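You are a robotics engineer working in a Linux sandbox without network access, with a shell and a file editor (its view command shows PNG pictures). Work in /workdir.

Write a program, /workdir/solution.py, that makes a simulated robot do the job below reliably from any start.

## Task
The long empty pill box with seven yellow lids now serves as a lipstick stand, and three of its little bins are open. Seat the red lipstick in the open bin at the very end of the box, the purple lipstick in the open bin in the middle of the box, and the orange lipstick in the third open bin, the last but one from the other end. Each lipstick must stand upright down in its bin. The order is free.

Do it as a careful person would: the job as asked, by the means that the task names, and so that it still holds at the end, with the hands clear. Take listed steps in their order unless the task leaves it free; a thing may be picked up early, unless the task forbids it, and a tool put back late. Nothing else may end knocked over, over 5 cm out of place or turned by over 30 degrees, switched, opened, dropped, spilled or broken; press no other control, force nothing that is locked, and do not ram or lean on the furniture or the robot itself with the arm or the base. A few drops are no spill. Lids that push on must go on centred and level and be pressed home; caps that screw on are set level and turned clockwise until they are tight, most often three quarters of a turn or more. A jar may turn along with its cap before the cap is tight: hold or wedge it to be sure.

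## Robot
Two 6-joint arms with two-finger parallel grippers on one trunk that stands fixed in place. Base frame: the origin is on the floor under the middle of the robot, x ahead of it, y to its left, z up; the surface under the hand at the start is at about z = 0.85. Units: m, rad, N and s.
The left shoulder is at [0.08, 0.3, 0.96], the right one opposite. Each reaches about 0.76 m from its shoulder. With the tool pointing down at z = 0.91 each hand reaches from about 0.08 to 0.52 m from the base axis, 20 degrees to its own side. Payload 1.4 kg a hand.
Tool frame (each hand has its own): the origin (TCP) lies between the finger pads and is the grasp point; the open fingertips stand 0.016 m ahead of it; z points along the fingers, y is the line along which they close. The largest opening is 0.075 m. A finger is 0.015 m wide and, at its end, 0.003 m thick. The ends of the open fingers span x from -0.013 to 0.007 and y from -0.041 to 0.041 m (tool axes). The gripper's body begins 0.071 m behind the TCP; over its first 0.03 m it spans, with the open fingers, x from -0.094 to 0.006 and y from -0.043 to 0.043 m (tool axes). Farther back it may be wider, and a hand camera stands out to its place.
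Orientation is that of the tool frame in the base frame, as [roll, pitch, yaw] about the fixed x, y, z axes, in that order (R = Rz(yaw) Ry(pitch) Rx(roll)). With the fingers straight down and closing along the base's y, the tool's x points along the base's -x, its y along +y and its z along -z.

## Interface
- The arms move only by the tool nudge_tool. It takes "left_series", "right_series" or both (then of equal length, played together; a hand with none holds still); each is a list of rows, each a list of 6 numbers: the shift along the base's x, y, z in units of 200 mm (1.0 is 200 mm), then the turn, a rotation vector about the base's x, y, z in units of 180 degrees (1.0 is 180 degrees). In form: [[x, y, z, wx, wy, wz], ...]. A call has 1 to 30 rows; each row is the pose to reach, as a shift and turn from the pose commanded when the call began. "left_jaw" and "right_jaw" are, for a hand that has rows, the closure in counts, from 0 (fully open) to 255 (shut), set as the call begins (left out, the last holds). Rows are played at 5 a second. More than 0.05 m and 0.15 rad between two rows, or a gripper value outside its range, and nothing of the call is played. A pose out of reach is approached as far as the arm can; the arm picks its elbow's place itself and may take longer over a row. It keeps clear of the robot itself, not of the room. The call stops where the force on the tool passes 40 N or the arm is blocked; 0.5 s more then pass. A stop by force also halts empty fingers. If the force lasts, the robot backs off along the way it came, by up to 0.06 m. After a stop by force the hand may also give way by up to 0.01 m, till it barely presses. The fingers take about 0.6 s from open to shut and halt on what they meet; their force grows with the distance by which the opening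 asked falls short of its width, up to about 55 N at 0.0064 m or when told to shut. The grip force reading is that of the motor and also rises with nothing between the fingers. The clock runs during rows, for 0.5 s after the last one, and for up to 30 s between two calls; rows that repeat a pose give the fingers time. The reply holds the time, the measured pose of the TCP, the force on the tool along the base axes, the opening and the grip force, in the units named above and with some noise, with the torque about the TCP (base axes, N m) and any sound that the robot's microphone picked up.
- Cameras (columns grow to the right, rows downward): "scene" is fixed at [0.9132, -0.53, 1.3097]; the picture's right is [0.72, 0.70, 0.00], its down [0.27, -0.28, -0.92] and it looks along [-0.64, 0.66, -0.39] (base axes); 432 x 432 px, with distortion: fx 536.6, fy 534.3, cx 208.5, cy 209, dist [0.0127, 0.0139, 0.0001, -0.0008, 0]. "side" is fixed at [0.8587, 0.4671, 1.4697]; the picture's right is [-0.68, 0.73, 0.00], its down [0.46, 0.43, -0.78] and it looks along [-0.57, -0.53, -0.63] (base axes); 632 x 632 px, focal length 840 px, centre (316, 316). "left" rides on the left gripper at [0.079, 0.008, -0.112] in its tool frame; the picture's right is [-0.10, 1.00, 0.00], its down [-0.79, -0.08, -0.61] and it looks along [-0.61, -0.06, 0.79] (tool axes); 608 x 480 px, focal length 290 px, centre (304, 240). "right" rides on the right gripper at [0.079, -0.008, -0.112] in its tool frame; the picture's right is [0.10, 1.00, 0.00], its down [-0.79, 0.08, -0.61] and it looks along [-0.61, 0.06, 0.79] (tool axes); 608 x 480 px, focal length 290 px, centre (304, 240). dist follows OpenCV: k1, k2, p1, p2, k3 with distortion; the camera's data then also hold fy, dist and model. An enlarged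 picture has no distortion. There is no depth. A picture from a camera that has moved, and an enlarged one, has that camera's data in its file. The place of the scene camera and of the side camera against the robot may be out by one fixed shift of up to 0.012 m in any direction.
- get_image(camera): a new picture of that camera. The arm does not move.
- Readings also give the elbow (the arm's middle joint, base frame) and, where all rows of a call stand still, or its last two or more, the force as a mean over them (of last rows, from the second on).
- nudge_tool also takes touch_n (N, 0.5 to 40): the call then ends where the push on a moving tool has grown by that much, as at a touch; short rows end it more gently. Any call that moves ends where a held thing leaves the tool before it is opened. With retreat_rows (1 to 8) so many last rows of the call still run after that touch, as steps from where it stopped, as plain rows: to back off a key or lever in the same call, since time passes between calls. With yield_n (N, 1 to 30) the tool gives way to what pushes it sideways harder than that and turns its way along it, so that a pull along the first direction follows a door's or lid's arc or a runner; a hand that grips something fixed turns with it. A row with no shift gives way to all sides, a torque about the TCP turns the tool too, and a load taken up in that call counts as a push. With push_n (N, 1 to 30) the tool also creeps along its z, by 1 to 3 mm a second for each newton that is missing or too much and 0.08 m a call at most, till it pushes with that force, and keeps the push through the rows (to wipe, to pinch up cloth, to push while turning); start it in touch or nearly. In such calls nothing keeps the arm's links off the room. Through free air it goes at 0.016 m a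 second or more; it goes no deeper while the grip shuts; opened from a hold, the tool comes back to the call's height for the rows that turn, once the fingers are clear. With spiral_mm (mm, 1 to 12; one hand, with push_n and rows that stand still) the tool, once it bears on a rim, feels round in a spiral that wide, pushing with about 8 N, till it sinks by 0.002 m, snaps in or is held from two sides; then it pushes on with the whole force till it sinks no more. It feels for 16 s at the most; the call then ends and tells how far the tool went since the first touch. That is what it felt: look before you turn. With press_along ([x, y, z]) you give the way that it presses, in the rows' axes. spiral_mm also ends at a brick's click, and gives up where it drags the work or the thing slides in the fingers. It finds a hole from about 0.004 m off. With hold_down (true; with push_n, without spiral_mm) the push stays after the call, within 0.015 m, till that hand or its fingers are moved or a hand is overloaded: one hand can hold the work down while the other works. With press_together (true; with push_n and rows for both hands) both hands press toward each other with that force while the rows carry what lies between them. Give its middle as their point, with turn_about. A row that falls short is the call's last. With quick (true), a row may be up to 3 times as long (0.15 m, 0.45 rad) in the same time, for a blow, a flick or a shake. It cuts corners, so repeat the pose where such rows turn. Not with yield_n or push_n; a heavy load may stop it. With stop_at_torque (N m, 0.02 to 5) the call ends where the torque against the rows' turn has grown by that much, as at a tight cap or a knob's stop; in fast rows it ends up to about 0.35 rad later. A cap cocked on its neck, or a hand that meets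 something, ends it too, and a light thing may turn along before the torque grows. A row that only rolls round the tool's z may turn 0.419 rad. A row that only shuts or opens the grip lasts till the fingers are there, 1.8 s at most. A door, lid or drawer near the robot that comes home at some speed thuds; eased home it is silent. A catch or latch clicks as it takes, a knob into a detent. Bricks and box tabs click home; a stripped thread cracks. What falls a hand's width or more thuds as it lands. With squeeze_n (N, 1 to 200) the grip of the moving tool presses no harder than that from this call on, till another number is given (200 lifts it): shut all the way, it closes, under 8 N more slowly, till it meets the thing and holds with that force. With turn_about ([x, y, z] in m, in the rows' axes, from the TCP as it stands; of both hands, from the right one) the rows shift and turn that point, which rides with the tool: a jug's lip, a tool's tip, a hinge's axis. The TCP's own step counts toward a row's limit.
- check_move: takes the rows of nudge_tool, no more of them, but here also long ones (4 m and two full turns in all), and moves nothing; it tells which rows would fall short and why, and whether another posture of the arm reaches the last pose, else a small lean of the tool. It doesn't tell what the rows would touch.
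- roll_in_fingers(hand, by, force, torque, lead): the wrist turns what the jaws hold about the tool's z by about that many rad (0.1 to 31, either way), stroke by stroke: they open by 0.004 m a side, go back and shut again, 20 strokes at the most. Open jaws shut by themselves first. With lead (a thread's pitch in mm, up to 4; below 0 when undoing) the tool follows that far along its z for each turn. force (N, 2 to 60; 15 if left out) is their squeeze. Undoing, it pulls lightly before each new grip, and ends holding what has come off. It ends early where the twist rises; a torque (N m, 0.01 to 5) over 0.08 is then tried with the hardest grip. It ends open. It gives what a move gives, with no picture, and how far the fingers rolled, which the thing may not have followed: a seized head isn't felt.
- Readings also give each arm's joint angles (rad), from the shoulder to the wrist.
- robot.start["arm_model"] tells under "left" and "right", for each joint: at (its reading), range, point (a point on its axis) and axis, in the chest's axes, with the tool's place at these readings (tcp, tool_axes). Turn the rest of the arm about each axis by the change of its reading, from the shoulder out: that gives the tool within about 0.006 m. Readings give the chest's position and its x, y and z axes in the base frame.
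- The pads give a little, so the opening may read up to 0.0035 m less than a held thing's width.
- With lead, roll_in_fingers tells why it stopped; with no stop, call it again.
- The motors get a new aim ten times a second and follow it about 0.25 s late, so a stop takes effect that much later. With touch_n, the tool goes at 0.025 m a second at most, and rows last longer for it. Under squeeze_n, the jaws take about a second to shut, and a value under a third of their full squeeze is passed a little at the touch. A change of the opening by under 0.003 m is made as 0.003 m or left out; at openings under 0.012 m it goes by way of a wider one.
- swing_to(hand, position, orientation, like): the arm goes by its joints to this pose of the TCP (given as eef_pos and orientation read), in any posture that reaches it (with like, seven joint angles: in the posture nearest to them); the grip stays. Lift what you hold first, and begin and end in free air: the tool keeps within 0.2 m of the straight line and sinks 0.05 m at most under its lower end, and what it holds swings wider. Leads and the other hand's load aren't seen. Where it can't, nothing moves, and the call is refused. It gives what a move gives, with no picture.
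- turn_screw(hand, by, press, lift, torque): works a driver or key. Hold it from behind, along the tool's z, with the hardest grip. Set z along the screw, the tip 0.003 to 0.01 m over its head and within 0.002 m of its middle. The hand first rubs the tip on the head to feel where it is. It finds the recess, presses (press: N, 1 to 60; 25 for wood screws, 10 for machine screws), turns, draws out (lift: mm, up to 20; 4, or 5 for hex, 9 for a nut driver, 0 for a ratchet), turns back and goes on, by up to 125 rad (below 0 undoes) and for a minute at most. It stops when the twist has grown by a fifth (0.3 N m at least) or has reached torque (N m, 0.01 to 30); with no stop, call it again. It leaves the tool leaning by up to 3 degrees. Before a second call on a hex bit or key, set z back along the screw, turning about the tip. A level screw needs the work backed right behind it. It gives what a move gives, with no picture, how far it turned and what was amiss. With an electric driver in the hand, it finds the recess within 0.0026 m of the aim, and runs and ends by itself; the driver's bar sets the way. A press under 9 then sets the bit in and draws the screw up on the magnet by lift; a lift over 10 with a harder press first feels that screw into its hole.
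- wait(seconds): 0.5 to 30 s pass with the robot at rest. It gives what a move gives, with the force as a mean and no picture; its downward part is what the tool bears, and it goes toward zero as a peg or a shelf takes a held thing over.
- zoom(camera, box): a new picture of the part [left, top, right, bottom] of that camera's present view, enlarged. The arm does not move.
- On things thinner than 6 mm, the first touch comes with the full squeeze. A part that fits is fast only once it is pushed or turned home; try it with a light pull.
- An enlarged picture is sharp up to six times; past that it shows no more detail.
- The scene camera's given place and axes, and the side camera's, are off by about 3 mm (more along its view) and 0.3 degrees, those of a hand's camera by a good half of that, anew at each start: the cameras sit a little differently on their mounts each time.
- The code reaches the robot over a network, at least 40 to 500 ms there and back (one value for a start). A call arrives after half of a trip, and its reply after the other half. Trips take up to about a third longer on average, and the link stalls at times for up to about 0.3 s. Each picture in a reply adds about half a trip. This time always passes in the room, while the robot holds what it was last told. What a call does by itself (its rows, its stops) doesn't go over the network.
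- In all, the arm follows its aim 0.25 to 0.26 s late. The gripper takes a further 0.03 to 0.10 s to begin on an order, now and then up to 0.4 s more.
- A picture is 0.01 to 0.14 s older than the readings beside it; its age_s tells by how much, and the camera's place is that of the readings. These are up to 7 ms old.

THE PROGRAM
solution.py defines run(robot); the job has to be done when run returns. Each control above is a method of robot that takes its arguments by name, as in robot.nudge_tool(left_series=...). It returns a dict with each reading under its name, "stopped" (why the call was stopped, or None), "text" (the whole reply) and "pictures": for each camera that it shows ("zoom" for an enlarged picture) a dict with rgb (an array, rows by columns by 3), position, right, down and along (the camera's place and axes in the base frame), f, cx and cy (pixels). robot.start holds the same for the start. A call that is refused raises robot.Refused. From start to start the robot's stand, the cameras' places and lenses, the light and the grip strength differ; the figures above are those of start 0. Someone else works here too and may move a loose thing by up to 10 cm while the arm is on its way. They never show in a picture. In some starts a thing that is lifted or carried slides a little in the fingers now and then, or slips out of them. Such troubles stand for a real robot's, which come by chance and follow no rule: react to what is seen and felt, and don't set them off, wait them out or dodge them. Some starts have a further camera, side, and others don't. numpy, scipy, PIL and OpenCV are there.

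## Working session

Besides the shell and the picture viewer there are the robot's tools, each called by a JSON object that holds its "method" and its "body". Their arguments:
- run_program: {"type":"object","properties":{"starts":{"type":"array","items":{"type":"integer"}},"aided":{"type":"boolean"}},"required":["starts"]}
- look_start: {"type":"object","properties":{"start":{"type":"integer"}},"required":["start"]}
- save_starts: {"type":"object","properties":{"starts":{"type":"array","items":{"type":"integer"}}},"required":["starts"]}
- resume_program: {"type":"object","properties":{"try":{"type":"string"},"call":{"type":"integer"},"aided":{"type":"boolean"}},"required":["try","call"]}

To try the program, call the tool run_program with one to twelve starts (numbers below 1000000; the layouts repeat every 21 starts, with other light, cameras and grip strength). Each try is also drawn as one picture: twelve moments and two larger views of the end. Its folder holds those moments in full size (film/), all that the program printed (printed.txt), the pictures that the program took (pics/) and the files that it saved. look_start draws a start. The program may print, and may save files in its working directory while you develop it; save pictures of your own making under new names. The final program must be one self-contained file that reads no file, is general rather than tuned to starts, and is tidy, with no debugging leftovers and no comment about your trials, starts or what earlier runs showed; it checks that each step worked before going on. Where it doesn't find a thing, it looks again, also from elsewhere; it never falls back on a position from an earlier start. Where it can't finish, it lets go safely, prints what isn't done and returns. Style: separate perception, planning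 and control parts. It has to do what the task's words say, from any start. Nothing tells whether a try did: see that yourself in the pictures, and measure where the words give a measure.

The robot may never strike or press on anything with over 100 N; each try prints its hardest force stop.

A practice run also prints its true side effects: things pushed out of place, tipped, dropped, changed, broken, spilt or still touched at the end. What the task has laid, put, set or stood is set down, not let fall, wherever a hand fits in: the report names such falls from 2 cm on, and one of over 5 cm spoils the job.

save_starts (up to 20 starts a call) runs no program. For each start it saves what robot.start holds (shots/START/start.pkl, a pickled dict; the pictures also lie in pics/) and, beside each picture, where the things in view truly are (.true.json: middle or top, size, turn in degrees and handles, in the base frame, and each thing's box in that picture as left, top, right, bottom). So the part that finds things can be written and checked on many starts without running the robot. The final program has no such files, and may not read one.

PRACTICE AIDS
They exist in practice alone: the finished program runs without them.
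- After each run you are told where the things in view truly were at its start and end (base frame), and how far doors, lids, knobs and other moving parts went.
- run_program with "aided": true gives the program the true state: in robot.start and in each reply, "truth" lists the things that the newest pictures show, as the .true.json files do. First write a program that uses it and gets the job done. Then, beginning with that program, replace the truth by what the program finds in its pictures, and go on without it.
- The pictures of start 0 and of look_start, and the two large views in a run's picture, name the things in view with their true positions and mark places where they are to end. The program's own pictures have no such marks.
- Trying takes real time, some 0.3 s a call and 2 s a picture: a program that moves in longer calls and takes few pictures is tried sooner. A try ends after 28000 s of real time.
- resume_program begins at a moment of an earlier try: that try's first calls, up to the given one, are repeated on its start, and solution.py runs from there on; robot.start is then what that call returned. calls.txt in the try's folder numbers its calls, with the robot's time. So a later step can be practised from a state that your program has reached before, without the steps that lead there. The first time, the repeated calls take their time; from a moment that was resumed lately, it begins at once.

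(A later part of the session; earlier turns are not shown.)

```bash
cd /workdir; ls; ls dev runs; wc -l dev/p*.py; cat dev/p0_head.py dev/p1_percept.py
```

```text
__pycache__
dev
pics
runs
shots
solution.py
start0
view
dev:
boxhand2.pkl
build.sh
col.py
common.py
kin0.py
mk.sh
p0_head.py
p1_percept.py
p1_percept_b.py
p2_plan.py
p3_control.py
p4_task.py
sol.py
t_box2.py
t_boxfix.py
t_boxhand.py
t_cal.py
t_held.py
t_hist.py
t_lag.py
t_lag2.py
t_lag3.py
t_lipcol.py
t_lipfix.py
t_liphand.py
t_lipv.py
t_park.py
t_plan.py
t_plan2.py
t_reach.py
t_shape.py
t_v1.py
wrap.py
x_lag.py

runs:
003_start5
004_start5
005_start15
005_start2
005_start25
005_start35
005_start8
005_start9
006_start25
007_start25
   87 dev/p0_head.py
  326 dev/p1_percept.py
  215 dev/p1_percept_b.py
  217 dev/p2_plan.py
  131 dev/p3_control.py
  261 dev/p4_task.py
 1237 total
"""Seat three lipsticks upright in the three open bins of the yellow-lidded pill box.

Perception fits models of the box and the lipsticks to single pictures.  Planning picks an arm
and hand poses that are in reach and clear of things.  Control steers by what the hand's own
camera sees, because the hand lies some way off its readings.
"""
from dataclasses import dataclass
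from itertools import product

import cv2
import numpy as np
from scipy.spatial.transform import Rotation

UP = np.array([0.0, 0.0, 1.0])
TABLE_Z = 0.85

# The lipstick, measured from its foot: a coloured base under a black cap.
RADIUS, SEAM, LENGTH = 0.0104, 0.028, 0.070

# The box in its own frame: x across it toward the hinges, y along it, z up from the counter.
BOX_HALF = np.array([0.020, 0.112])
BIN_PITCH, BIN_FLOOR, BIN_HALF = 0.03175, 0.003, np.array([0.018, 0.0147])
HINGE, LID_OPEN = np.array([0.020, 0.0, 0.0213]), np.radians(115)
LID_SPAN, LID_WIDTH, LID_THICKNESS, LID_TOP = (-0.0457, -0.001), 0.0291, 0.0025, 0.0232

# Each lipstick's bin, counted from the middle toward the end whose last bin is open.
BIN_OF = {"red": 3, "purple": 0, "orange": -2}


def unit(v):
    return v / np.linalg.norm(v, axis=-1, keepdims=True)


def turn(rotation_vector):
    return Rotation.from_rotvec(rotation_vector).as_matrix()


def turn_of(matrix):
    return Rotation.from_matrix(matrix).as_rotvec()


def turn_between(a, b):
    """The shortest rotation that takes direction a to direction b."""
    axis = np.cross(a, b)
    size = np.linalg.norm(axis)
    return turn(axis / size * np.arctan2(size, a @ b)) if size > 1e-9 else np.eye(3)


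def angle_between(a, b):
    return np.degrees(np.arccos(np.clip(a @ b, -1, 1)))


def heading(angle):
    return np.array([np.cos(angle), np.sin(angle), 0.0])


@dataclass(frozen=True)
class Pose:
    """A rigid placement: R holds the axes as columns, p the origin."""
    R: np.ndarray
    p: np.ndarray

    def __matmul__(self, other):
        return Pose(self.R @ other.R, self.R @ other.p + self.p)

    def __call__(self, points):
        return np.asarray(points) @ self.R.T + self.p

    def inverse(self):
        return Pose(self.R.T, -self.R.T @ self.p)

    def shifted(self, by):
        return Pose(self.R, self.p + by)

    def redirected(self, axis, origin):
        """The nearest pose that has this z and this origin."""
        return Pose(turn_between(self.z, axis) @ self.R, np.asarray(origin, float))

    @property
    def z(self):
        return self.R[:, 2]


def pose_along(axis, origin):
    """A pose whose z is the given axis and whose y is level."""
    y = unit(np.cross(UP, axis + [1e-9, 0, 0]))
    return Pose(np.column_stack([np.cross(y, axis), y, axis]), np.asarray(origin, float))
# ----------------------------------------------------------------------------------------------
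# Perception
# ----------------------------------------------------------------------------------------------

def ramp(value, low, high):
    return np.clip((value - low) / (high - low), 0, 1)


def white_gains(rgb):
    """Channel gains that make the pale, nearly grey parts of a picture neutral."""
    pixels = rgb[::4, ::4].reshape(-1, 3).astype(np.float32)
    top = pixels.max(axis=1)
    pale = (top > np.median(top)) & (top < 250) & (pixels.min(axis=1) > 0.6 * top)
    if pale.sum() < 200:
        return np.ones(3, np.float32)
    white = np.median(pixels[pale], axis=0)
    return white[1] / white


def colour_maps(rgb):
    """For each colour that matters, how surely each pixel has it (0 to 1)."""
    smooth = cv2.GaussianBlur(rgb, (0, 0), 0.7)
    hue, saturation, value = cv2.split(cv2.cvtColor(smooth, cv2.COLOR_RGB2HSV))
    chroma = saturation * value

    def hue_in(low, high, soft):
        off = np.abs((hue - (low + high) / 2 + 180) % 360 - 180)
        return ramp((high - low) / 2 - off, -soft, soft)

    return {
        "yellow": hue_in(34, 85, 3) * ramp(chroma, 0.09, 0.16),
        "red": hue_in(-22, 9.5, 2) * ramp(saturation, 0.3, 0.45) * ramp(chroma, 0.05, 0.1),
        "orange": hue_in(9.5, 25, 2) * ramp(saturation, 0.3, 0.45) * ramp(chroma, 0.1, 0.16),
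        "purple": hue_in(262, 332, 5) * ramp(saturation, 0.1, 0.22) * ramp(chroma, 0.025, 0.05),
        "black": ramp(-value, -0.36, -0.22) * ramp(-chroma, -0.11, -0.06),
        "dull": ramp(-value, -0.55, -0.35) * ramp(-chroma, -0.13, -0.08),
        "dark": -np.log(np.maximum(value, 0) + 0.1),
    }


class View:
    """A picture with its colours sorted, and the pinhole camera that took it."""

    def __init__(self, picture, gains=None):
        self.f = float(picture["f"])
        self.centre = np.array([picture["cx"], picture["cy"]], float) - 0.5
        rgb = np.asarray(picture["rgb"])
        if picture.get("dist") is not None:
            def matrix(fy):
                return np.array([[self.f, 0, self.centre[0]], [0, fy, self.centre[1]], [0, 0, 1]])
            rgb = cv2.undistort(rgb, matrix(picture.get("fy", self.f)),
                                np.asarray(picture["dist"], float), None, matrix(self.f))
        self.gains = white_gains(rgb) if gains is None else gains
        self.rgb = (rgb * (self.gains / 255)).astype(np.float32)
        self.size = np.array(rgb.shape[1::-1])
        self.colours = colour_maps(self.rgb)
        axes = np.column_stack([picture["right"], picture["down"], picture["along"]])
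        self.camera = Pose(Rotation.from_matrix(axes).as_matrix(), np.array(picture["position"], float))

    def depth(self, points):
        return (np.asarray(points) - self.camera.p) @ self.camera.z

    def project(self, points):
        local = (np.asarray(points) - self.camera.p) @ self.camera.R
        return local[..., :2] / np.maximum(local[..., 2:], 1e-3) * self.f + self.centre

    def rays(self, pixels):
        """Directions through the pixels, scaled to unit depth."""
        flat = (np.asarray(pixels, float) - self.centre) / self.f
        return np.concatenate([flat, np.ones_like(flat[..., :1])], axis=-1) @ self.camera.R.T

    def at_height(self, pixels, z):
        rays = self.rays(pixels)
        return self.camera.p + rays * (z - self.camera.p[2]) / np.minimum(rays[..., 2:], -1e-6)

    def contains(self, pixels, margin=0):
        return np.all((pixels >= margin) & (pixels <= self.size - 1 - margin), axis=-1)

    def lookup(self, colour, pixels):
        """The colour's map at the nearest pixels; zero outside the picture."""
        index = np.clip(np.rint(pixels), 0, self.size - 1).astype(int)
        return self.colours[colour][index[..., 1], index[..., 0]] * self.contains(pixels)


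def outline(view, corners, spacing):
    """Points along the outline of a convex body, with outward normals in the picture."""
    pixels = view.project(corners)
    ring = cv2.convexHull(pixels.astype(np.float32), returnPoints=False).ravel()
    points, normals = [np.zeros((0, 3))], [np.zeros((0, 2))]
    for a, b in zip(ring, np.roll(ring, -1)):
        edge = pixels[b] - pixels[a]
        length = np.linalg.norm(edge)
        count = min(int(length / spacing + 0.7), 40)
        if count:
            share = (np.arange(count)[:, None] + 0.5) / count
            normal = np.array([edge[1], -edge[0]]) / length
            normal *= np.sign(normal @ (pixels[a] - pixels.mean(axis=0)))
            points.append(corners[a] + share * (corners[b] - corners[a]))
            normals.append(np.tile(normal, (count, 1)))
    return np.concatenate(points), np.concatenate(normals)


def paint(view, bodies):
    """The mask of the pixels that convex bodies cover."""
    mask = np.zeros(view.size[::-1], np.uint8)
    for corners in bodies:
        if view.depth(corners).min() > 0.02:
            hull = cv2.convexHull(view.project(corners).astype(np.float32))
            cv2.fillConvexPoly(mask, np.rint(hull * 16).astype(np.int32), 1, shift=4)
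    return mask.astype(bool)


def find_edges(view, colour, pixels, normals, reach):
    """How far along each normal the colour ends (pixels), and whether such an end is there."""
    def along(image, offsets):
        grid = (pixels[:, None] + offsets[..., None] * normals[:, None]).astype(np.float32)
        return cv2.remap(image, grid[..., 0], grid[..., 1], cv2.INTER_LINEAR,
                         borderMode=cv2.BORDER_REPLICATE)

    offsets = np.arange(-reach - 3, reach + 4, dtype=float)
    member = along(view.colours[colour], offsets[None])
    sums = member[:, :-2] + member[:, 1:-1] + member[:, 2:]
    drop = (sums[:, :-4] - sums[:, 4:]) / 3
    best = np.argmax(drop - 0.25 * np.abs(offsets[3:-3]) / reach, axis=1)
    found = drop[np.arange(len(best)), best] > 0.45
    edge = offsets[3:-3][best]
    window = np.linspace(-2.5, 2.5, 11)
    for _ in range(2):
        profile = along(view.rgb, edge[:, None] + window)
        inner, outer = profile[:, :1], profile[:, -1:]
        contrast = ((inner - outer) ** 2).sum(axis=2) + 1e-6
        inside = np.clip(((profile - outer) * (inner - outer)).sum(axis=2) / contrast, 0, 1)
        edge = edge + np.clip(0.5 * (inside.sum(axis=1) - 0.5) - 2.5, -1.2, 1.2)
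    return edge, found & view.contains(pixels + edge[:, None] * normals, 3)


def fit_outline(view, model, guess, stiffness, reaches):
    """Move a model until its outline lies on the picture's colour edges.

    model(pose) lists (colour, points, normals).  stiffness (6 x 6, inverse covariance of shift
    and turn) ties the pose to the guess.  Returns the pose and the share of edges that agree.
    """
    pose, swell, agree = guess, 0.0, 0.0
    for reach in reaches:
        slopes, gaps, tried = [], [], 0
        for colour, points, normals in model(pose):
            pixels = view.project(points)
            seen = view.contains(pixels, 3) & (view.depth(points) > 0.02)
            if not seen.any():
                continue
            points, normals, pixels = points[seen], normals[seen], pixels[seen]
            edge, found = find_edges(view, colour, pixels, normals, reach)
            lean = -((pixels - view.centre) * normals).sum(axis=1, keepdims=True) / view.f
            pull = np.hstack([normals, lean]) @ view.camera.R.T * view.f / view.depth(points)[:, None]
            slope = np.hstack([pull, np.cross(points - pose.p, pull), np.ones((len(pull), 1))])
            slopes.append(slope[found])
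            gaps.append(edge[found] - swell)
            tried += len(found)
        if sum(map(len, gaps)) < 8:
            return pose, 0.0
        slope, gap = np.concatenate(slopes), np.concatenate(gaps)
        tie = np.zeros((7, 7))
        tie[:6, :6], tie[6, 6] = stiffness, 20.0
        strayed = np.r_[pose.p - guess.p, turn_of(pose.R @ guess.R.T), swell]
        step = np.zeros(7)
        for scale in np.geomspace(reach, max(reach / 6, 0.6), 5):
            weight = 1 / (1 + ((gap - slope @ step) / scale) ** 2) ** 2 / max(scale, 1.0) ** 2
            step = np.linalg.solve(slope.T @ (slope * weight[:, None]) + tie,
                                   slope.T @ (gap * weight) - tie @ strayed)
        pose = Pose(turn(step[3:6]) @ pose.R, pose.p + step[:3])
        swell += step[6]
        agree = (np.abs(gap - slope @ step) < 1.5).sum() / tried
    return pose, agree


def stiffness_of(shift, angle, axes=np.eye(3)):
    """Inverse covariance from the play along (m) and about (degrees) the given axes."""
    matrix = np.zeros((6, 6))
    matrix[:3, :3] = axes @ np.diag(1 / np.square(shift * np.ones(3))) @ axes.T
    matrix[3:, 3:] = axes @ np.diag(1 / np.square(np.radians(angle) * np.ones(3))) @ axes.T
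    return matrix


def best_apart(scores, places, count, apart):
    """Indices of the best scores whose places lie apart from each other."""
    chosen, scores = [], np.array(scores, float)
    while len(chosen) < count and np.isfinite(scores).any():
        chosen.append(int(np.argmax(scores)))
        scores[np.linalg.norm(places - places[chosen[-1]], axis=1) < apart] = -np.inf
    return chosen


def in_workspace(points):
    return (points[..., 0] > 0.2) & (points[..., 0] < 0.9) & (np.abs(points[..., 1]) < 0.55)


@dataclass(frozen=True)
class Box:
    """The pill box; way (+1 or -1) tells toward which end of its y the last bin is open."""
    pose: Pose
    way: int

    def seat(self, colour):
        """The pose of a lipstick that stands in the middle of this colour's bin."""
        return Pose(self.pose.R, self.pose([0.0, self.way * BIN_OF[colour] * BIN_PITCH, BIN_FLOOR]))

    def covers(self, point):
        return np.all(np.abs(self.pose.inverse()(point)[:2]) < BOX_HALF)

    def hinge(self, index, is_open):
        """The frame of a lid: at its hinge, with the box's axes while it is shut."""
        place = HINGE + [0, self.way * index * BIN_PITCH, 0]
        return self.pose @ Pose(turn([0, LID_OPEN * is_open, 0]), place)

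    def lids(self, swell=0.0):
        top = LID_TOP - HINGE[2]
        corners = list(product((LID_SPAN[0] - swell, LID_SPAN[1] + swell),
                               (-LID_WIDTH / 2 - swell, LID_WIDTH / 2 + swell),
                               (top - LID_THICKNESS - swell, top + swell)))
        return [self.hinge(i, i in BIN_OF.values())(corners) for i in range(-3, 4)]

    def probes(self):
        """Points that should look yellow, and points that mostly should not."""
        face = list(product((-0.039, -0.007), (-0.009, 0.009), (0.002,)))
        yes = [self.hinge(i, i in BIN_OF.values())(face) for i in range(-3, 4)]
        no = [self.hinge(i, i not in BIN_OF.values())([(-0.036, 0, 0), (-0.022, 0, 0)])
              for i in range(-3, 4)]
        no += [self.hinge(i, False)([(-0.058, 0, 0)]) for i in range(-3, 4)]
        no += [self.hinge(i, False)([(-0.023, 0, 0)]) for i in (-4, 4)]
        return np.concatenate(yes), np.concatenate(no)

    def hides(self, view, points):
        """Which points lie down in a bin, out of the camera's sight."""
        local, eye = self.pose.inverse()(points), self.pose.inverse()(view.camera.p)
        rim = LID_TOP + 0.001
        within = np.all(np.abs(local[:, :2]) < BOX_HALF, axis=1) & (local[:, 2] < rim)
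        share = (rim - local[:, 2:]) / np.maximum(eye[2] - local[:, 2:], 1e-6)
        crossing = local + share * (eye - local)
        crossing[:, 1] -= np.rint(local[:, 1] / BIN_PITCH) * BIN_PITCH
        return within & np.any(np.abs(crossing[:, :2]) > BIN_HALF, axis=1)


def in_front(view):
    """Pixels that show the hand or a lipstick, which may stand before what is sought."""
    return np.maximum.reduce([view.colours[name] for name in ("black", *BIN_OF)]) > 0.4


def box_match(view, box):
    """How well the lids explain the yellow around them (0 to 1)."""
    lids, yellow = paint(view, box.lids()), view.colours["yellow"] > 0.5
    hit = (lids & yellow).sum()
    missed = (lids & ~yellow & ~in_front(view)).sum()
    extra = (paint(view, box.lids(swell=0.008)) & yellow & ~lids).sum()
    shown = sum(view.lookup("yellow", view.project(box.probes()[0])).reshape(7, 4).max(axis=1) > 0.5)
    return hit / max(hit + missed + extra, 1) * min(shown / 4, 1)


def fit_box(view, box, stiffness):
    """Refine a guess of the box; returns it with its match."""
    blocked = cv2.dilate(in_front(view).astype(np.uint8), np.ones((3, 3), np.uint8)).astype(bool)

    def model(pose):
        lids = [lid for lid in Box(pose, box.way).lids() if view.depth(lid).min() > 0.03]
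        if not lids:
            return []
        points, normals = map(np.concatenate, zip(*(outline(view, lid, 3.0) for lid in lids)))
        taken = paint(view, lids) | blocked
        free = np.ones(len(points), bool)
        for offset in (2.0, 4.0):
            beyond = np.clip(np.rint(view.project(points) + offset * normals), 0, view.size - 1)
            free &= ~taken[beyond[:, 1].astype(int), beyond[:, 0].astype(int)]
        return [("yellow", points[free], normals[free])]

    lid_pixels = LID_WIDTH * view.f / max(view.depth(box.pose.p), 0.1)
    widest = int(np.clip(0.3 * lid_pixels, 5, 20))
    reaches = [widest, widest, widest, (widest + 3) // 2, (widest + 3) // 2, 4, 3, 3]
    box = Box(fit_outline(view, model, box.pose, stiffness, reaches)[0], box.way)
    return box, box_match(view, box)


def guess_boxes(view, heights, ways):
    """Likely level placements of the box, with the counter at any of these heights."""
    rows, columns = np.nonzero(view.colours["yellow"][::2, ::2] > 0.7)
    yaws = np.radians(np.arange(0, 360, 5))
    turns = turn(yaws[:, None] * UP)
    guesses, scores = [], []
    for z in heights:
        spots = view.at_height(2.0 * np.column_stack([columns, rows]), z + LID_TOP)
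        cells, votes = np.unique(np.rint(spots[in_workspace(spots), :2] / 0.008), axis=0,
                                 return_counts=True)
        spots = 0.008 * cells[np.argsort(-votes)[:500]]
        spots = np.column_stack([spots, np.full(len(spots), z)])
        for way, shut_lid in product(ways, (1, -1)):
            yes, no = Box(Pose(np.eye(3), np.zeros(3)), way).probes()
            anchor = np.array([HINGE[0] + np.mean(LID_SPAN), way * shut_lid * BIN_PITCH, 0])
            for R in turns if len(spots) else ():
                origins = spots - R @ anchor
                score = (view.lookup("yellow", view.project(origins[:, None] + yes @ R.T)).mean(axis=1)
                         - view.lookup("yellow", view.project(origins[:, None] + no @ R.T)).mean(axis=1))
                guesses.append(Box(Pose(R, origins[np.argmax(score)]), way))
                scores.append(score.max())
    if not guesses:
        return []
    places = np.array([np.r_[g.pose.p, 0.08 * g.pose.R[:2, 0], g.way] for g in guesses])
    return [guesses[i] for i in best_apart(scores, places, 8, 0.014)]


def find_box(view, play, expected=None):
    """The box in this view, or None; play is the doubt in the camera's tilt (degrees)."""
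    stiffness = stiffness_of(0.05, [play, play, 20])
    best, to_beat = None, 0.7
    if expected is not None:
        box, match = fit_box(view, expected, stiffness)
        if match > 0.8:
            return box
        if match > to_beat:
            best, to_beat = box, match + 0.05
    heights = np.array([0, -0.015, 0.015, -0.03, 0.03]) if play > 1 else np.zeros(1)
    for guess in guess_boxes(view, TABLE_Z + heights, (1, -1) if expected is None else (expected.way,)):
        box, match = fit_box(view, guess, stiffness)
        if match > to_beat:
            best, to_beat = box, match
        if match > 0.88:
            break
    return best
```

```bash
cd /workdir; cat dev/p1_percept_b.py
```

```text
def ring(radius, height, count=24):
    angles = np.arange(count) * 2 * np.pi / count
    return np.column_stack([radius * np.cos(angles), radius * np.sin(angles), np.full(count, height)])


def tube(low, high, radius=RADIUS):
    return np.vstack([ring(radius, low), ring(radius, high)])


def lipstick_outline(view, colour, pose, box, gripped_at):
    """The edges of a lipstick whose foot is at the pose's origin and whose cap is along its z."""
    if view.depth(pose(tube(0, LENGTH))).min() < 0.03:
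        return []
    pixel_radius = RADIUS * view.f / view.depth(pose.p)
    points, normals = outline(view, pose(tube(0, LENGTH)), np.clip(pixel_radius / 10, 1.0, 4.0))
    height = (points - pose.p) @ pose.z
    seam = pose(ring(RADIUS, SEAM, 48))
    outward = unit(seam - pose([0, 0, SEAM]))
    facing = (outward * unit(view.camera.p - seam)).sum(axis=1) > 0.3
    seam, outward = seam[facing], outward[facing]
    tangent = unit(view.project(seam + 1e-4 * np.cross(pose.z, outward)) - view.project(seam))
    across = tangent[:, ::-1] * [1, -1]
    toward_cap = view.project(seam + 1e-3 * pose.z) - view.project(seam)
    across *= np.sign((across * toward_cap).sum(axis=1, keepdims=True))
    bare = np.ones(len(points), bool) if box is None else ~box.hides(view, points)
    if gripped_at is not None:
        bare &= (np.abs(height - gripped_at) > 0.02) | (height > LENGTH - 1e-4)
    base, cap = bare & (height < SEAM - 0.002), bare & (height > SEAM + 0.002)
    return [(colour, points[base], normals[base]), (colour, seam, across),
            ("dark", points[cap], normals[cap])]


def lipstick_match(view, colour, pose, box):
    """How well a lipstick there explains the picture (0 to 1)."""
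    if view.depth(pose(tube(-0.008, LENGTH))).min() < 0.03:
        return 0.0
    blur = 1.5 * view.depth(pose.p) / view.f + 0.0005
    angles, heights = np.meshgrid(np.arange(24) * np.pi / 12, np.arange(0.001, LENGTH, 0.002))
    outward = np.column_stack([np.cos(angles).ravel(), np.sin(angles).ravel(), np.zeros(angles.size)])
    heights = heights.ravel()
    points = pose(RADIUS * outward + heights[:, None] * UP)
    facing = ((outward @ pose.R.T) * unit(view.camera.p - points)).sum(axis=1)
    pixels = view.project(points)
    shown = (facing > 0.6 * facing.max()) & view.contains(pixels)
    if box is not None:
        shown &= ~box.hides(view, points - blur * UP)
    base = shown & (heights > blur) & (heights < SEAM - blur)
    cap = shown & (heights > SEAM + blur) & (heights < LENGTH - blur)
    if base.sum() < 6 or cap.sum() < 20:
        return 0.0
    patch = view.colours[colour] > 0.5
    own = (patch & paint(view, [pose(tube(-blur, SEAM + blur, RADIUS + blur))])).sum()
    near = (patch & paint(view, [pose(tube(-0.008, SEAM + 0.008, RADIUS + 0.008))])).sum()
    coloured = (view.lookup(colour, pixels[base]) > 0.4).mean()
    capped = (view.lookup("dull", pixels[cap]) > 0.4).mean()
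    sight = unit(pose.p - view.camera.p)
    onward = unit(pose.z - sight * (sight @ pose.z))
    end = pose([0, 0, LENGTH]) + (RADIUS * abs(sight @ pose.z) + blur + 0.001) * onward
    runs_on = (view.lookup("dull", view.project(end + np.outer([0, 0.002, 0.004], onward))) > 0.4).mean()
    return min(coloured / 0.9, 1) * min(capped / 0.8, 1) * (1 - 0.2 * runs_on) * own / max(near, 1)


def fit_lipstick(view, colour, guess, stiffness, box, gripped_at=None):
    """Refine a guess of a lipstick; returns its pose and how well that fits (0 to 1)."""
    widest = int(np.clip(0.8 * RADIUS * view.f / max(view.depth(guess.p), 0.05), 4, 40))
    reaches = [widest, widest, widest, (widest + 3) // 2, (widest + 9) // 4, 3, 3]
    pose, agree = fit_outline(view, lambda at: lipstick_outline(view, colour, at, box, gripped_at),
                              guess, stiffness, reaches)
    return guess.redirected(pose.z, pose.p), lipstick_match(view, colour, pose, box) * np.sqrt(agree)


def blobs(view, colour):
    """Middle and area of each patch of a colour."""
    mask = cv2.morphologyEx((view.colours[colour] > 0.5).astype(np.uint8), cv2.MORPH_CLOSE,
                            np.ones((3, 3), np.uint8))
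    _, _, stats, middles = cv2.connectedComponentsWithStats(mask)
    return [blob for blob in zip(middles[1:], stats[1:, cv2.CC_STAT_AREA]) if blob[1] >= 12]


def directions(tilts, count):
    """Unit vectors at these tilts from the vertical (degrees), evenly spread in heading."""
    return np.array([np.sin(tilt) * heading(angle) + np.cos(tilt) * UP for tilt in np.radians(tilts)
                     for angle in np.arange(count) * 2 * np.pi / count])


def guess_lipsticks(view, colour, axes, heights, count):
    """Likely poses with one of these axes and the middle of the base at one of these heights."""
    middles = []
    for (pixel, area), z in product(blobs(view, colour), heights):
        middle = view.at_height(pixel, TABLE_Z + z)
        if in_workspace(middle) and 6e-5 < area * (view.depth(middle) / view.f) ** 2 < 13e-4:
            middles.append(middle)
    if not middles:
        return []
    middles, axes = np.repeat(middles, len(axes), axis=0), np.tile(axes, (len(middles), 1))
    sight = unit(middles - view.camera.p)
    aside = unit(np.cross(axes, sight) + 1e-9)
    onward = np.cross(sight, aside)

    def share(name, along, offsets=(0.0,)):
        return np.mean([view.lookup(name, view.project(middles + a * axes + offset))
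                        for a in along for offset in offsets], axis=0)

    beside = (0.016 * aside, -0.016 * aside)
    scores = (share(colour, (-0.008, 0, 0.008)) + share("dull", (0.026, 0.036, 0.046, 0.054))
              - share(colour, (0,), beside) - 0.4 * share("dull", (0.03, 0.05), beside)
              - 0.2 * share("dull", (LENGTH - SEAM / 2,), (0.014 * onward,)))
    chosen = best_apart(scores, np.hstack([middles, 0.03 * axes]), count, 0.015)
    return [pose_along(axes[i], middles[i] - axes[i] * SEAM / 2) for i in chosen if scores[i] > 0.7]


def find_lipstick(view, colour, box, play, expected=None):
    """A lipstick's pose and its fit, or None and 0; play is the doubt in the camera's tilt (degrees).

    The plainest explanation that fits is taken: as expected, seated, standing, lying or leaning.
    """
    resting = stiffness_of([0.05, 0.05, 0.0005 * play ** 2], [play, play, 30])
    free = stiffness_of([0.05, 0.05, 0.008], 20)
    seats = [box.seat(name) for name in BIN_OF] if box is not None else []
    explanations = [
        (resting, lambda: [] if expected is None else [settled(expected, box)]),
        (resting, lambda: [seat for seat in seats if view.lookup(
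            colour, view.project(seat(ring(RADIUS / 2, SEAM - 0.004)))).max() > 0.5]),
        (resting, lambda: guess_lipsticks(view, colour, UP[None], [SEAM / 2], 2)),
        (resting, lambda: guess_lipsticks(view, colour, directions([90], 24), [RADIUS], 3)),
        (free, lambda: guess_lipsticks(view, colour, directions([15, 35, 55, 75, 90, 110], 16),
                                       [0.018, 0.034], 4)),
    ]
    best, best_fit, to_beat = None, 0.0, 0.55
    for stiffness, guesses in explanations:
        for guess in guesses():
            pose, fit = fit_lipstick(view, colour, guess, stiffness, box)
            if fit > to_beat:
                best, best_fit, to_beat = pose, fit, fit
        if best_fit > 0.85:
            break
        to_beat = max(to_beat, best_fit + 0.08)
    return best, best_fit


def find_held(view, colour, expected, tool, box):
    """The pose of a lipstick in the fingers, where it may have slid or swung; None if it is not seen."""
    slips = sorted(product((0, 1, -1, 2, -2), repeat=2), key=np.linalg.norm)
    best, to_beat = None, 0.55
    for slide, swing in slips:
        R = turn(0.25 * swing * tool.R[:, 1])
        guess = Pose(R, tool.p - R @ tool.p) @ expected.shifted(0.008 * slide * expected.z)
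        stiffness = stiffness_of([0.002, 0.002, 0.02], 3, guess.R)
        pose, fit = fit_lipstick(view, colour, guess, stiffness, box, (tool.p - guess.p) @ guess.z)
        if fit > to_beat:
            best, to_beat = pose, fit + 0.03
        if fit > 0.82:
            break
    return best


def settled(pose, box):
    """The pose made exact where it is nearly upright in a bin or on the counter, or nearly lying there."""
    tilt = angle_between(pose.z, UP)
    in_box = box is not None and box.covers(pose.p)
    floor = TABLE_Z + BIN_FLOOR * in_box
    if tilt < 9 and abs(pose.p[2] - floor) < 0.009:
        return pose.redirected(UP, [*pose.p[:2], floor])
    if abs(tilt - 90) < 9 and abs(pose([0, 0, LENGTH / 2])[2] - TABLE_Z - RADIUS) < 0.009:
        return pose.redirected(unit(pose.z * [1, 1, 0]), [*pose.p[:2], TABLE_Z + RADIUS])
    return pose


def shows_whole(view, pose, shape):
    """Whether a lipstick lies wholly in the picture, clear of the spheres of a shape."""
    pixels = view.project(pose(tube(0, LENGTH, RADIUS + 0.002)))
    shape = shape[view.depth(shape[:, :3]) > 0.03]
    widths = (shape[:, 3] + 0.005) * view.f / view.depth(shape[:, :3])
    gaps = np.linalg.norm(pixels[:, None] - view.project(shape[:, :3]), axis=2)
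    return view.contains(pixels, 3).all() and np.all(gaps > widths)


def levelling(box, pivot):
    """The correction, turning about pivot, that puts a box as it was seen level on the counter."""
    R = turn_between(box.pose.z, UP)
    turned = Pose(R, pivot - R @ pivot)
    return turned.shifted((TABLE_Z - turned(box.pose.p)[2]) * UP)


class Scene:
    """What is known of the box, of the lipsticks at rest and of free spots on the counter."""

    def __init__(self):
        self.box, self.lipsticks, self.spots = None, {}, []

    def move_box(self, box):
        """Take in a new sighting of the box; what stands in it goes along."""
        for colour, pose in self.lipsticks.items():
            if self.box is not None and self.box.covers(pose.p):
                self.lipsticks[colour] = box.pose @ self.box.pose.inverse() @ pose
        self.box = box

    def note(self, colour, pose):
        self.lipsticks[colour] = settled(pose, self.box)

    def is_seated(self, colour):
        if colour not in self.lipsticks or self.box is None:
            return False
        off = self.box.seat(colour).inverse() @ self.lipsticks[colour]
        return np.all(np.abs(off.p) < [0.015, 0.010, 0.001]) and angle_between(off.z, UP) < 1

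    def note_spots(self):
        """Where lipsticks stand on the counter, and just beside, there is room to set one down."""
        for pose in self.lipsticks.values():
            if np.allclose([pose.z[2], pose.p[2]], [1, TABLE_Z]):
                for nearer, aside in product((0, 0.035), (0, -0.06, 0.06)):
                    spot = pose.p + [-nearer, aside, 0]
                    if all(np.linalg.norm(spot - other) > 0.03 for other in self.spots):
                        self.spots.append(spot)
```

```bash
cd /workdir; cat dev/p2_plan.py dev/p3_control.py
```

```text
# ----------------------------------------------------------------------------------------------
# Planning
# ----------------------------------------------------------------------------------------------

GRIP_HEIGHT = 0.052              # on the cap, so that the fingers stay well above the lids
OPENINGS = (0.050, 0.034)        # the narrow one is for tight places
STANDOFF = 0.10                  # the hand comes in and backs out this far along its fingers
ELBOW, ELBOW_RESERVE = 2, 0.4    # the elbow is kept this far (rad) from straight


class Kinematics:
    """An arm's joints, from the robot's own description; works on many postures at once."""

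    def __init__(self, model, chest):
        used = np.linalg.norm(model["axis"], axis=1) > 0.5
        self.rest = np.array(model["at"])[used]
        self.low, self.high = np.array(model["range"])[used].T
        self.axes = unit(np.array(model["axis"])[used]) @ chest.R.T
        self.points = chest(np.array(model["point"])[used])
        tool_axes = Rotation.from_matrix(np.transpose(model["tool_axes"])).as_matrix()
        self.tool = chest @ Pose(tool_axes, np.array(model["tcp"]))

    def forward(self, postures):
        """Tool axes, tool places and Jacobians for rows of joint angles."""
        R, p = np.tile(np.eye(3), (len(postures), 1, 1)), np.zeros((len(postures), 3))
        axes, points = [], []
        for axis, point, angles in zip(self.axes, self.points, (postures - self.rest).T):
            axes.append(R @ axis)
            points.append(R @ point + p)
            R = R @ turn(angles[:, None] * axis)
            p = points[-1] - R @ point
        tcp = R @ self.tool.p + p
        columns = [np.hstack([np.cross(a, tcp - c), a]) for a, c in zip(axes, points)]
        return R @ self.tool.R, tcp, np.stack(columns, axis=2)

    def poses(self, postures):
        R, p, _ = self.forward(np.atleast_2d(postures))
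        return [Pose(*placement) for placement in zip(R, p)]

    def solve(self, poses):
        """Joint angles for each pose, and how far (rad) each posture is from the joints' stops."""
        goal_R, goal_p = np.array([pose.R for pose in poses]), np.array([pose.p for pose in poses])
        postures = np.tile(self.rest, (len(poses), 1))
        weights = np.array([1, 1, 1, 0.2, 0.2, 0.2])
        for damping in np.geomspace(3e-3, 1e-6, 24):
            R, p, jacobian = self.forward(postures)
            error = np.hstack([goal_p - p, turn_of(goal_R @ R.transpose(0, 2, 1))]) * weights
            if np.abs(error).max() < 1e-6:
                break
            jacobian = jacobian * weights[:, None]
            across = jacobian.transpose(0, 2, 1)
            step = np.linalg.solve(across @ jacobian + damping * np.eye(6), across @ error[..., None])
            postures = np.clip(postures + np.clip(step[..., 0], -0.4, 0.4), self.low, self.high)
        room = np.minimum(postures - self.low, self.high - postures)
        room[:, ELBOW] -= ELBOW_RESERVE
        return postures, np.where(np.linalg.norm(error, axis=1) < 5e-4, room.min(axis=1), -1.0)


def hand_shape(opening, grip=None):
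    """Spheres (x, y, z, radius in the tool frame) that fill the hand, its camera and what it grips."""
    finger = ((0.0145, -0.006, 0.001, 0.003), (0.008, -0.011, 0.005, 0.004),
              (-0.005, -0.017, 0.004, 0.007), (-0.025, -0.030, 0.001, 0.012),
              (-0.045, -0.047, -0.002, 0.018), (-0.060, -0.080, -0.005, 0.024))
    spheres = [(x, side * (opening + thickness) / 2, z, thickness / 2) for z, low, high, thickness in finger
               for x in np.linspace(low, high, 3) for side in (1, -1)]
    spheres += [(x, y, -0.086, 0.016) for x in np.linspace(-0.08, -0.008, 4) for y in (-0.028, 0, 0.028)]
    spheres += [(-0.045, 0, z, 0.036) for z in np.linspace(-0.12, -0.24, 5)] + [(-0.083, 0, -0.11, 0.02)]
    spheres += [(x, 0, -0.13, 0.008) for x in np.linspace(0, 0.07, 6)] + [(0.085, 0, -0.122, 0.025)]
    return np.array(spheres + ([] if grip is None else list(lipstick_shape(grip.inverse()))))


def lipstick_shape(pose):
    middles = pose(np.linspace(RADIUS, LENGTH - RADIUS, 5)[:, None] * UP)
    return np.column_stack([middles, np.full(len(middles), RADIUS + 0.002)])


def clearances(scene, poses, shape, but):
    """How far each sphere, at each pose, stays above the counter and from all things but one lipstick."""
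    R, p = np.array([pose.R for pose in poses]), np.array([pose.p for pose in poses])
    points = shape[:, :3] @ R.transpose(0, 2, 1) + p[:, None]

    def from_block(pose, low, high):
        local = pose.inverse()(points)
        return np.linalg.norm(local - np.clip(local, low, high), axis=-1)

    box = scene.box
    gaps = [from_block(box.pose, [HINGE[0] + LID_SPAN[0], -BOX_HALF[1], 0], [*BOX_HALF, LID_TOP])]
    gaps += [from_block(box.hinge(index, True), [LID_SPAN[0], -LID_WIDTH / 2, -0.001],
                        [0, LID_WIDTH / 2, 0.002]) for index in BIN_OF.values()]
    gaps += [from_block(pose, [0, 0, 0.005], [0, 0, LENGTH - 0.005]) - RADIUS
             for colour, pose in scene.lipsticks.items() if colour != but]
    # What lies behind the box and the lipsticks is not surveyed, so the hand keeps out of there.
    farthest = max(np.concatenate(box.lids() + [pose.p[None] for pose in scene.lipsticks.values()])[:, 0])
    gaps.append(np.maximum(farthest + 0.04 - points[..., 0], points[..., 2] - TABLE_Z - 0.22))
    return points[..., 2] - TABLE_Z - shape[:, 3], np.min(gaps, axis=0) - shape[:, 3]


def grip_at(lean, depth):
    """The tool's pose in a lipstick's frame.

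    The fingers lean this far (degrees) from the way down the lipstick; a positive lean has the
    camera on the foot's side.  The TCP stops short of the lipstick's axis by depth.
    """
    return Pose(turn([0, np.radians(180 - lean), 0]), np.array([-np.sign(lean) * depth, 0, GRIP_HEIGHT]))


def spun(pose, step=10):
    """The pose in all its turns about its own z."""
    return [Pose(pose.R @ R, pose.p) for R in turn(np.radians(np.arange(0, 360, step))[:, None] * UP)]


def backed(tool, distance):
    return tool.shifted(-distance * tool.z)


@dataclass
class Reach:
    """One way for a hand to hold a lipstick that is at rest."""
    hand: "Hand"
    resting: Pose
    grip: Pose
    opening: float
    score: float


def reaches(scene, hand, colour, restings, grip, opening):
    """The ways to hold a lipstick at any of these poses with this grip, the best first."""
    if not restings:
        return []
    tools = [resting @ grip for resting in restings]
    swept = np.vstack([hand_shape(opening) - [0, 0, back, 0] for back in (0, 0.025, 0.05)])
    above, apart = clearances(scene, tools, swept, colour)
    fingertips = swept[:, 3] < 0.004
    above, apart = np.where(fingertips, 8 * above, above).min(axis=1), apart.min(axis=1)
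    clear = np.flatnonzero((above > 0.005) & (apart > 0.002))
    if not len(clear):
        return []
    tools = [tools[i] for i in clear]
    postures, room = hand.solve(tools + [backed(tool, STANDOFF) for tool in tools])
    room = room.reshape(2, -1).min(axis=0)
    wrist_bend = np.square(postures[:len(tools), -2:] - [np.pi / 2, 0]).sum(axis=1)
    askew = np.array([1 - (tool.R[:, 1] @ scene.box.pose.R[:, 1]) ** 2 for tool in tools])
    steep = np.array([(tool.z[2] + 0.7) ** 2 for tool in tools])
    scores = (ramp(room, 0, 0.35) + ramp(above[clear], 0, 0.025) + ramp(apart[clear], 0, 0.015)
              - 0.15 * wrist_bend - 0.2 * askew - steep)
    return [Reach(hand, restings[clear[k]], grip, opening, scores[k])
            for k in np.argsort(-scores) if room[k] > 0.08]


def destinations(scene, hands, colour):
    """Lists of poses to put a lipstick: in its bin, else standing, else lying handy for standing it up."""
    def roomy(poses):
        shape = lipstick_shape(pose_along(UP, np.zeros(3)))
        return [pose for pose in poses if clearances(scene, [pose], shape, colour)[1].min() > 0.025]

    seat = scene.box.seat(colour)
    taken = any(np.linalg.norm(lipstick_shape(pose)[:, :2] - seat.p[:2], axis=1).min() < 0.02
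                for other, pose in scene.lipsticks.items() if other != colour)
    yield [] if taken else spun(seat)
    yield [turned for pose in roomy(pose_along(UP, spot) for spot in scene.spots) for turned in spun(pose, 15)]
    lying = roomy(pose_along(axis, spot + RADIUS * UP - axis * LENGTH / 2)
                  for spot in scene.spots for axis in directions([90], 24))
    lying = [spun(pose, 180)[1] for pose in lying]
    handy = [reach.resting for hand in hands
             for reach in reaches(scene, hand, colour, lying, grip_at(-50, 0.009), OPENINGS[0])]
    yield [turned for pose in handy for turned in spun(pose, 180)]


def plan_pick(scene, hands, colour):
    """How to take a lipstick so that it can be put at the best destination; None if there is no way."""
    pose = pose_along(scene.lipsticks[colour].z, scene.lipsticks[colour].p)
    upright = angle_between(pose.z, UP) < 30
    grips = [grip_at(lean, 0.0 if upright else 0.009) for lean in range(-140, 141, 5)]
    for opening in OPENINGS:
        picks = [found[0] for hand, grip in product(hands, grips)
                 if (found := reaches(scene, hand, colour, spun(pose), grip, opening))]
        for restings in destinations(scene, hands, colour) if picks else ():
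            pairs = [(pick.score + puts[0].score, pick) for pick in picks
                     if (puts := reaches(scene, pick.hand, colour, restings, pick.grip, opening))]
            if pairs:
                return max(pairs, key=lambda pair: pair[0])[1]
    return None


def plan_put(scene, hands, hand, colour, grip):
    """Where and how to put the lipstick that a hand holds; None if there is no way."""
    for restings, opening in ((r, o) for r in destinations(scene, hands, colour) for o in OPENINGS):
        if puts := reaches(scene, hand, colour, restings, grip, opening):
            return puts[0]
    return None


def plan_path(scene, hand, goal, shape):
    """Poses that take a shape on the hand to the goal, rising no more than it takes to pass clear."""
    def gap(poses):
        return min(each.min() for each in clearances(scene, poses, shape, None))

    wanted = min(0.02, gap([hand.pose, goal]) - 0.003)
    best, best_gap = None, -np.inf
    for level in TABLE_Z + np.array([0, 0.11, 0.14, 0.18, 0.23]):
        ends = [pose.shifted(max(level - pose.p[2], 0) * UP) for pose in (hand.pose, goal)]
        postures = hand.solve(ends)[0]
        count = 2 + int(np.abs(postures[1] - postures[0]).max() / 0.04)
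        path = hand.poses(np.linspace(*postures, count))
        if gap(path) > best_gap:
            best, best_gap = path, gap(path)
        if best_gap > wanted:
            break
    return best + [goal]


def facing(target, lean, azimuth, distance):
    """The tool's pose when it points at a target from some distance, its camera underneath."""
    R = turn(np.radians(azimuth) * UP) @ turn([0, np.radians(180 - lean), 0])
    return backed(Pose(R, np.asarray(target, float)), distance)


# ----------------------------------------------------------------------------------------------
# Control
# ----------------------------------------------------------------------------------------------

FULL_OPENING, SQUEEZE = 0.075, 15
FAST, SLOW = 0.025, 0.008                                   # metres a row
JOINT_LAG = np.array([3.5, 13, 8, 7, 5, 5]) / 1000          # rad by which friction holds a joint back


class Mishap(Exception):
    """A step did not go as planned."""


def subdivided(poses, shift, angle):
    """The poses after the first, with more between so that no step is longer than these."""
    steps = []
    for a, b in zip(poses, poses[1:]):
        move, rotation = b.p - a.p, turn_of(b.R @ a.R.T)
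        count = int(max(np.linalg.norm(move) / shift, np.linalg.norm(rotation) / angle)) + 1
        steps += [Pose(turn(rotation * share) @ a.R, a.p + move * share)
                  for share in np.arange(1, count + 1) / count]
    return steps


class Hand:
    """One arm.  Its poses are true ones: the readings, plus the error that its camera has shown."""

    def __init__(self, robot, side):
        self.robot, self.side = robot, side
        self.outward = 1 if side == "left" else -1
        chest = Pose(np.transpose(robot.start["chest axes"]), np.array(robot.start["chest position"]))
        self.kinematics = Kinematics(robot.start["arm_model"][side], chest)
        self.error_turn, self.error_shift = np.eye(3), np.zeros(3)
        self.take_readings(robot.start)
        self.aim = self.reading

    def take_readings(self, reply):
        self.reading = Pose(Rotation.from_euler("xyz", reply[f"{self.side}_orientation"]).as_matrix(),
                            np.array(reply[f"{self.side}_eef_pos"]))
        self.opening = reply[f"{self.side}_opening"]

    def as_true(self, reading):
        return Pose(self.error_turn @ reading.R, reading.p + self.error_shift)

    def as_read(self, pose):
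        return Pose(self.error_turn.T @ pose.R, pose.p - self.error_shift)

    @property
    def pose(self):
        return self.as_true(self.reading)

    def correct(self, correction):
        true = correction @ self.pose
        self.error_turn, self.error_shift = true.R @ self.reading.R.T, true.p - self.reading.p

    def solve(self, poses):
        return self.kinematics.solve([self.as_read(pose) for pose in poses])

    def poses(self, postures):
        return [self.as_true(pose) for pose in self.kinematics.poses(postures)]

    def look(self):
        view = View(self.robot.get_image(camera=self.side)["pictures"][self.side])
        view.camera = self.pose @ self.reading.inverse() @ view.camera
        return view

    def play(self, aims, **options):
        """Command these poses (as read) one after the other."""
        aims = subdivided([self.aim] + aims, 0.045, 0.14)
        for first in range(0, len(aims), 30):
            batch = aims[first:first + 30]
            rows = [[*((aim.p - self.aim.p) / 0.2).tolist(), *(turn_of(aim.R @ self.aim.R.T) / np.pi).tolist()]
                    for aim in batch]
            try:
                reply = self.robot.nudge_tool(**{f"{self.side}_series": rows}, **options)
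            except self.robot.Refused as refusal:
                raise Mishap(f"a move was refused: {refusal}") from refusal
            self.take_readings(reply)
            self.aim = self.reading if reply["stopped"] else batch[-1]
            if reply["stopped"]:
                raise Mishap(reply["stopped"])

    def follow(self, path, speed):
        """Go along a path, leading each joint by what its friction holds it back."""
        steps = subdivided([self.reading] + [self.as_read(pose) for pose in path], speed, 0.09)
        steps.insert(0, self.reading)
        postures = self.kinematics.solve([self.aim] + steps)[0]
        lead, postures = np.clip(postures[0] - postures[1], -JOINT_LAG, JOINT_LAG), postures[1:]
        aims = []
        for step, jacobian, motion in zip(steps, self.kinematics.forward(postures)[2],
                                          np.diff(postures, axis=0, append=postures[-1:])):
            lead = np.clip(lead + 3 * motion, -JOINT_LAG, JOINT_LAG)
            ahead = jacobian @ lead
            aims.append(Pose(turn(ahead[3:]) @ step.R, step.p + ahead[:3]))
        self.play(aims + aims[-1:])

    def nudge(self, shift, rotation=np.eye(3)):
        self.play([Pose(rotation @ self.aim.R, self.aim.p + shift)] * 2)

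    def go_to(self, goal):
        """Go straight to a pose nearby and work off what the arm falls short."""
        if np.linalg.norm(goal.p - self.pose.p) > 0.012:
            self.follow([goal], SLOW)
        for _ in range(4):
            miss, twist = goal.p - self.pose.p, self.as_read(goal).R @ self.reading.R.T
            if np.linalg.norm(miss / [0.0012, 0.001, 0.003]) < 1 and np.linalg.norm(turn_of(twist)) < 0.025:
                break
            self.nudge(miss, twist)

    def sink_to(self, height):
        """Go down to a height in small steps, or until something bears the load; then stop pressing."""
        lag = self.pose.p[2] - self.aim.p[2]
        while self.pose.p[2] > height + 0.001 and self.pose.p[2] - self.aim.p[2] < lag + 0.011:
            self.nudge(-np.clip(self.pose.p[2] - height, 0.002, 0.005) * UP)
        self.play([self.reading] * 2)

    def rise(self, by):
        self.follow([self.pose.shifted(by * UP)], SLOW)

    def open_to(self, opening):
        counts = int(round(255 * (1 - opening / FULL_OPENING)))
        self.play([self.aim] * 5, **{f"{self.side}_jaw": counts})

    def shut(self):
        self.play([self.aim] * 7, squeeze_n=SQUEEZE, **{f"{self.side}_jaw": 255})

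    @property
    def holds(self):
        return abs(self.opening - 2 * RADIUS) < 0.0055
```

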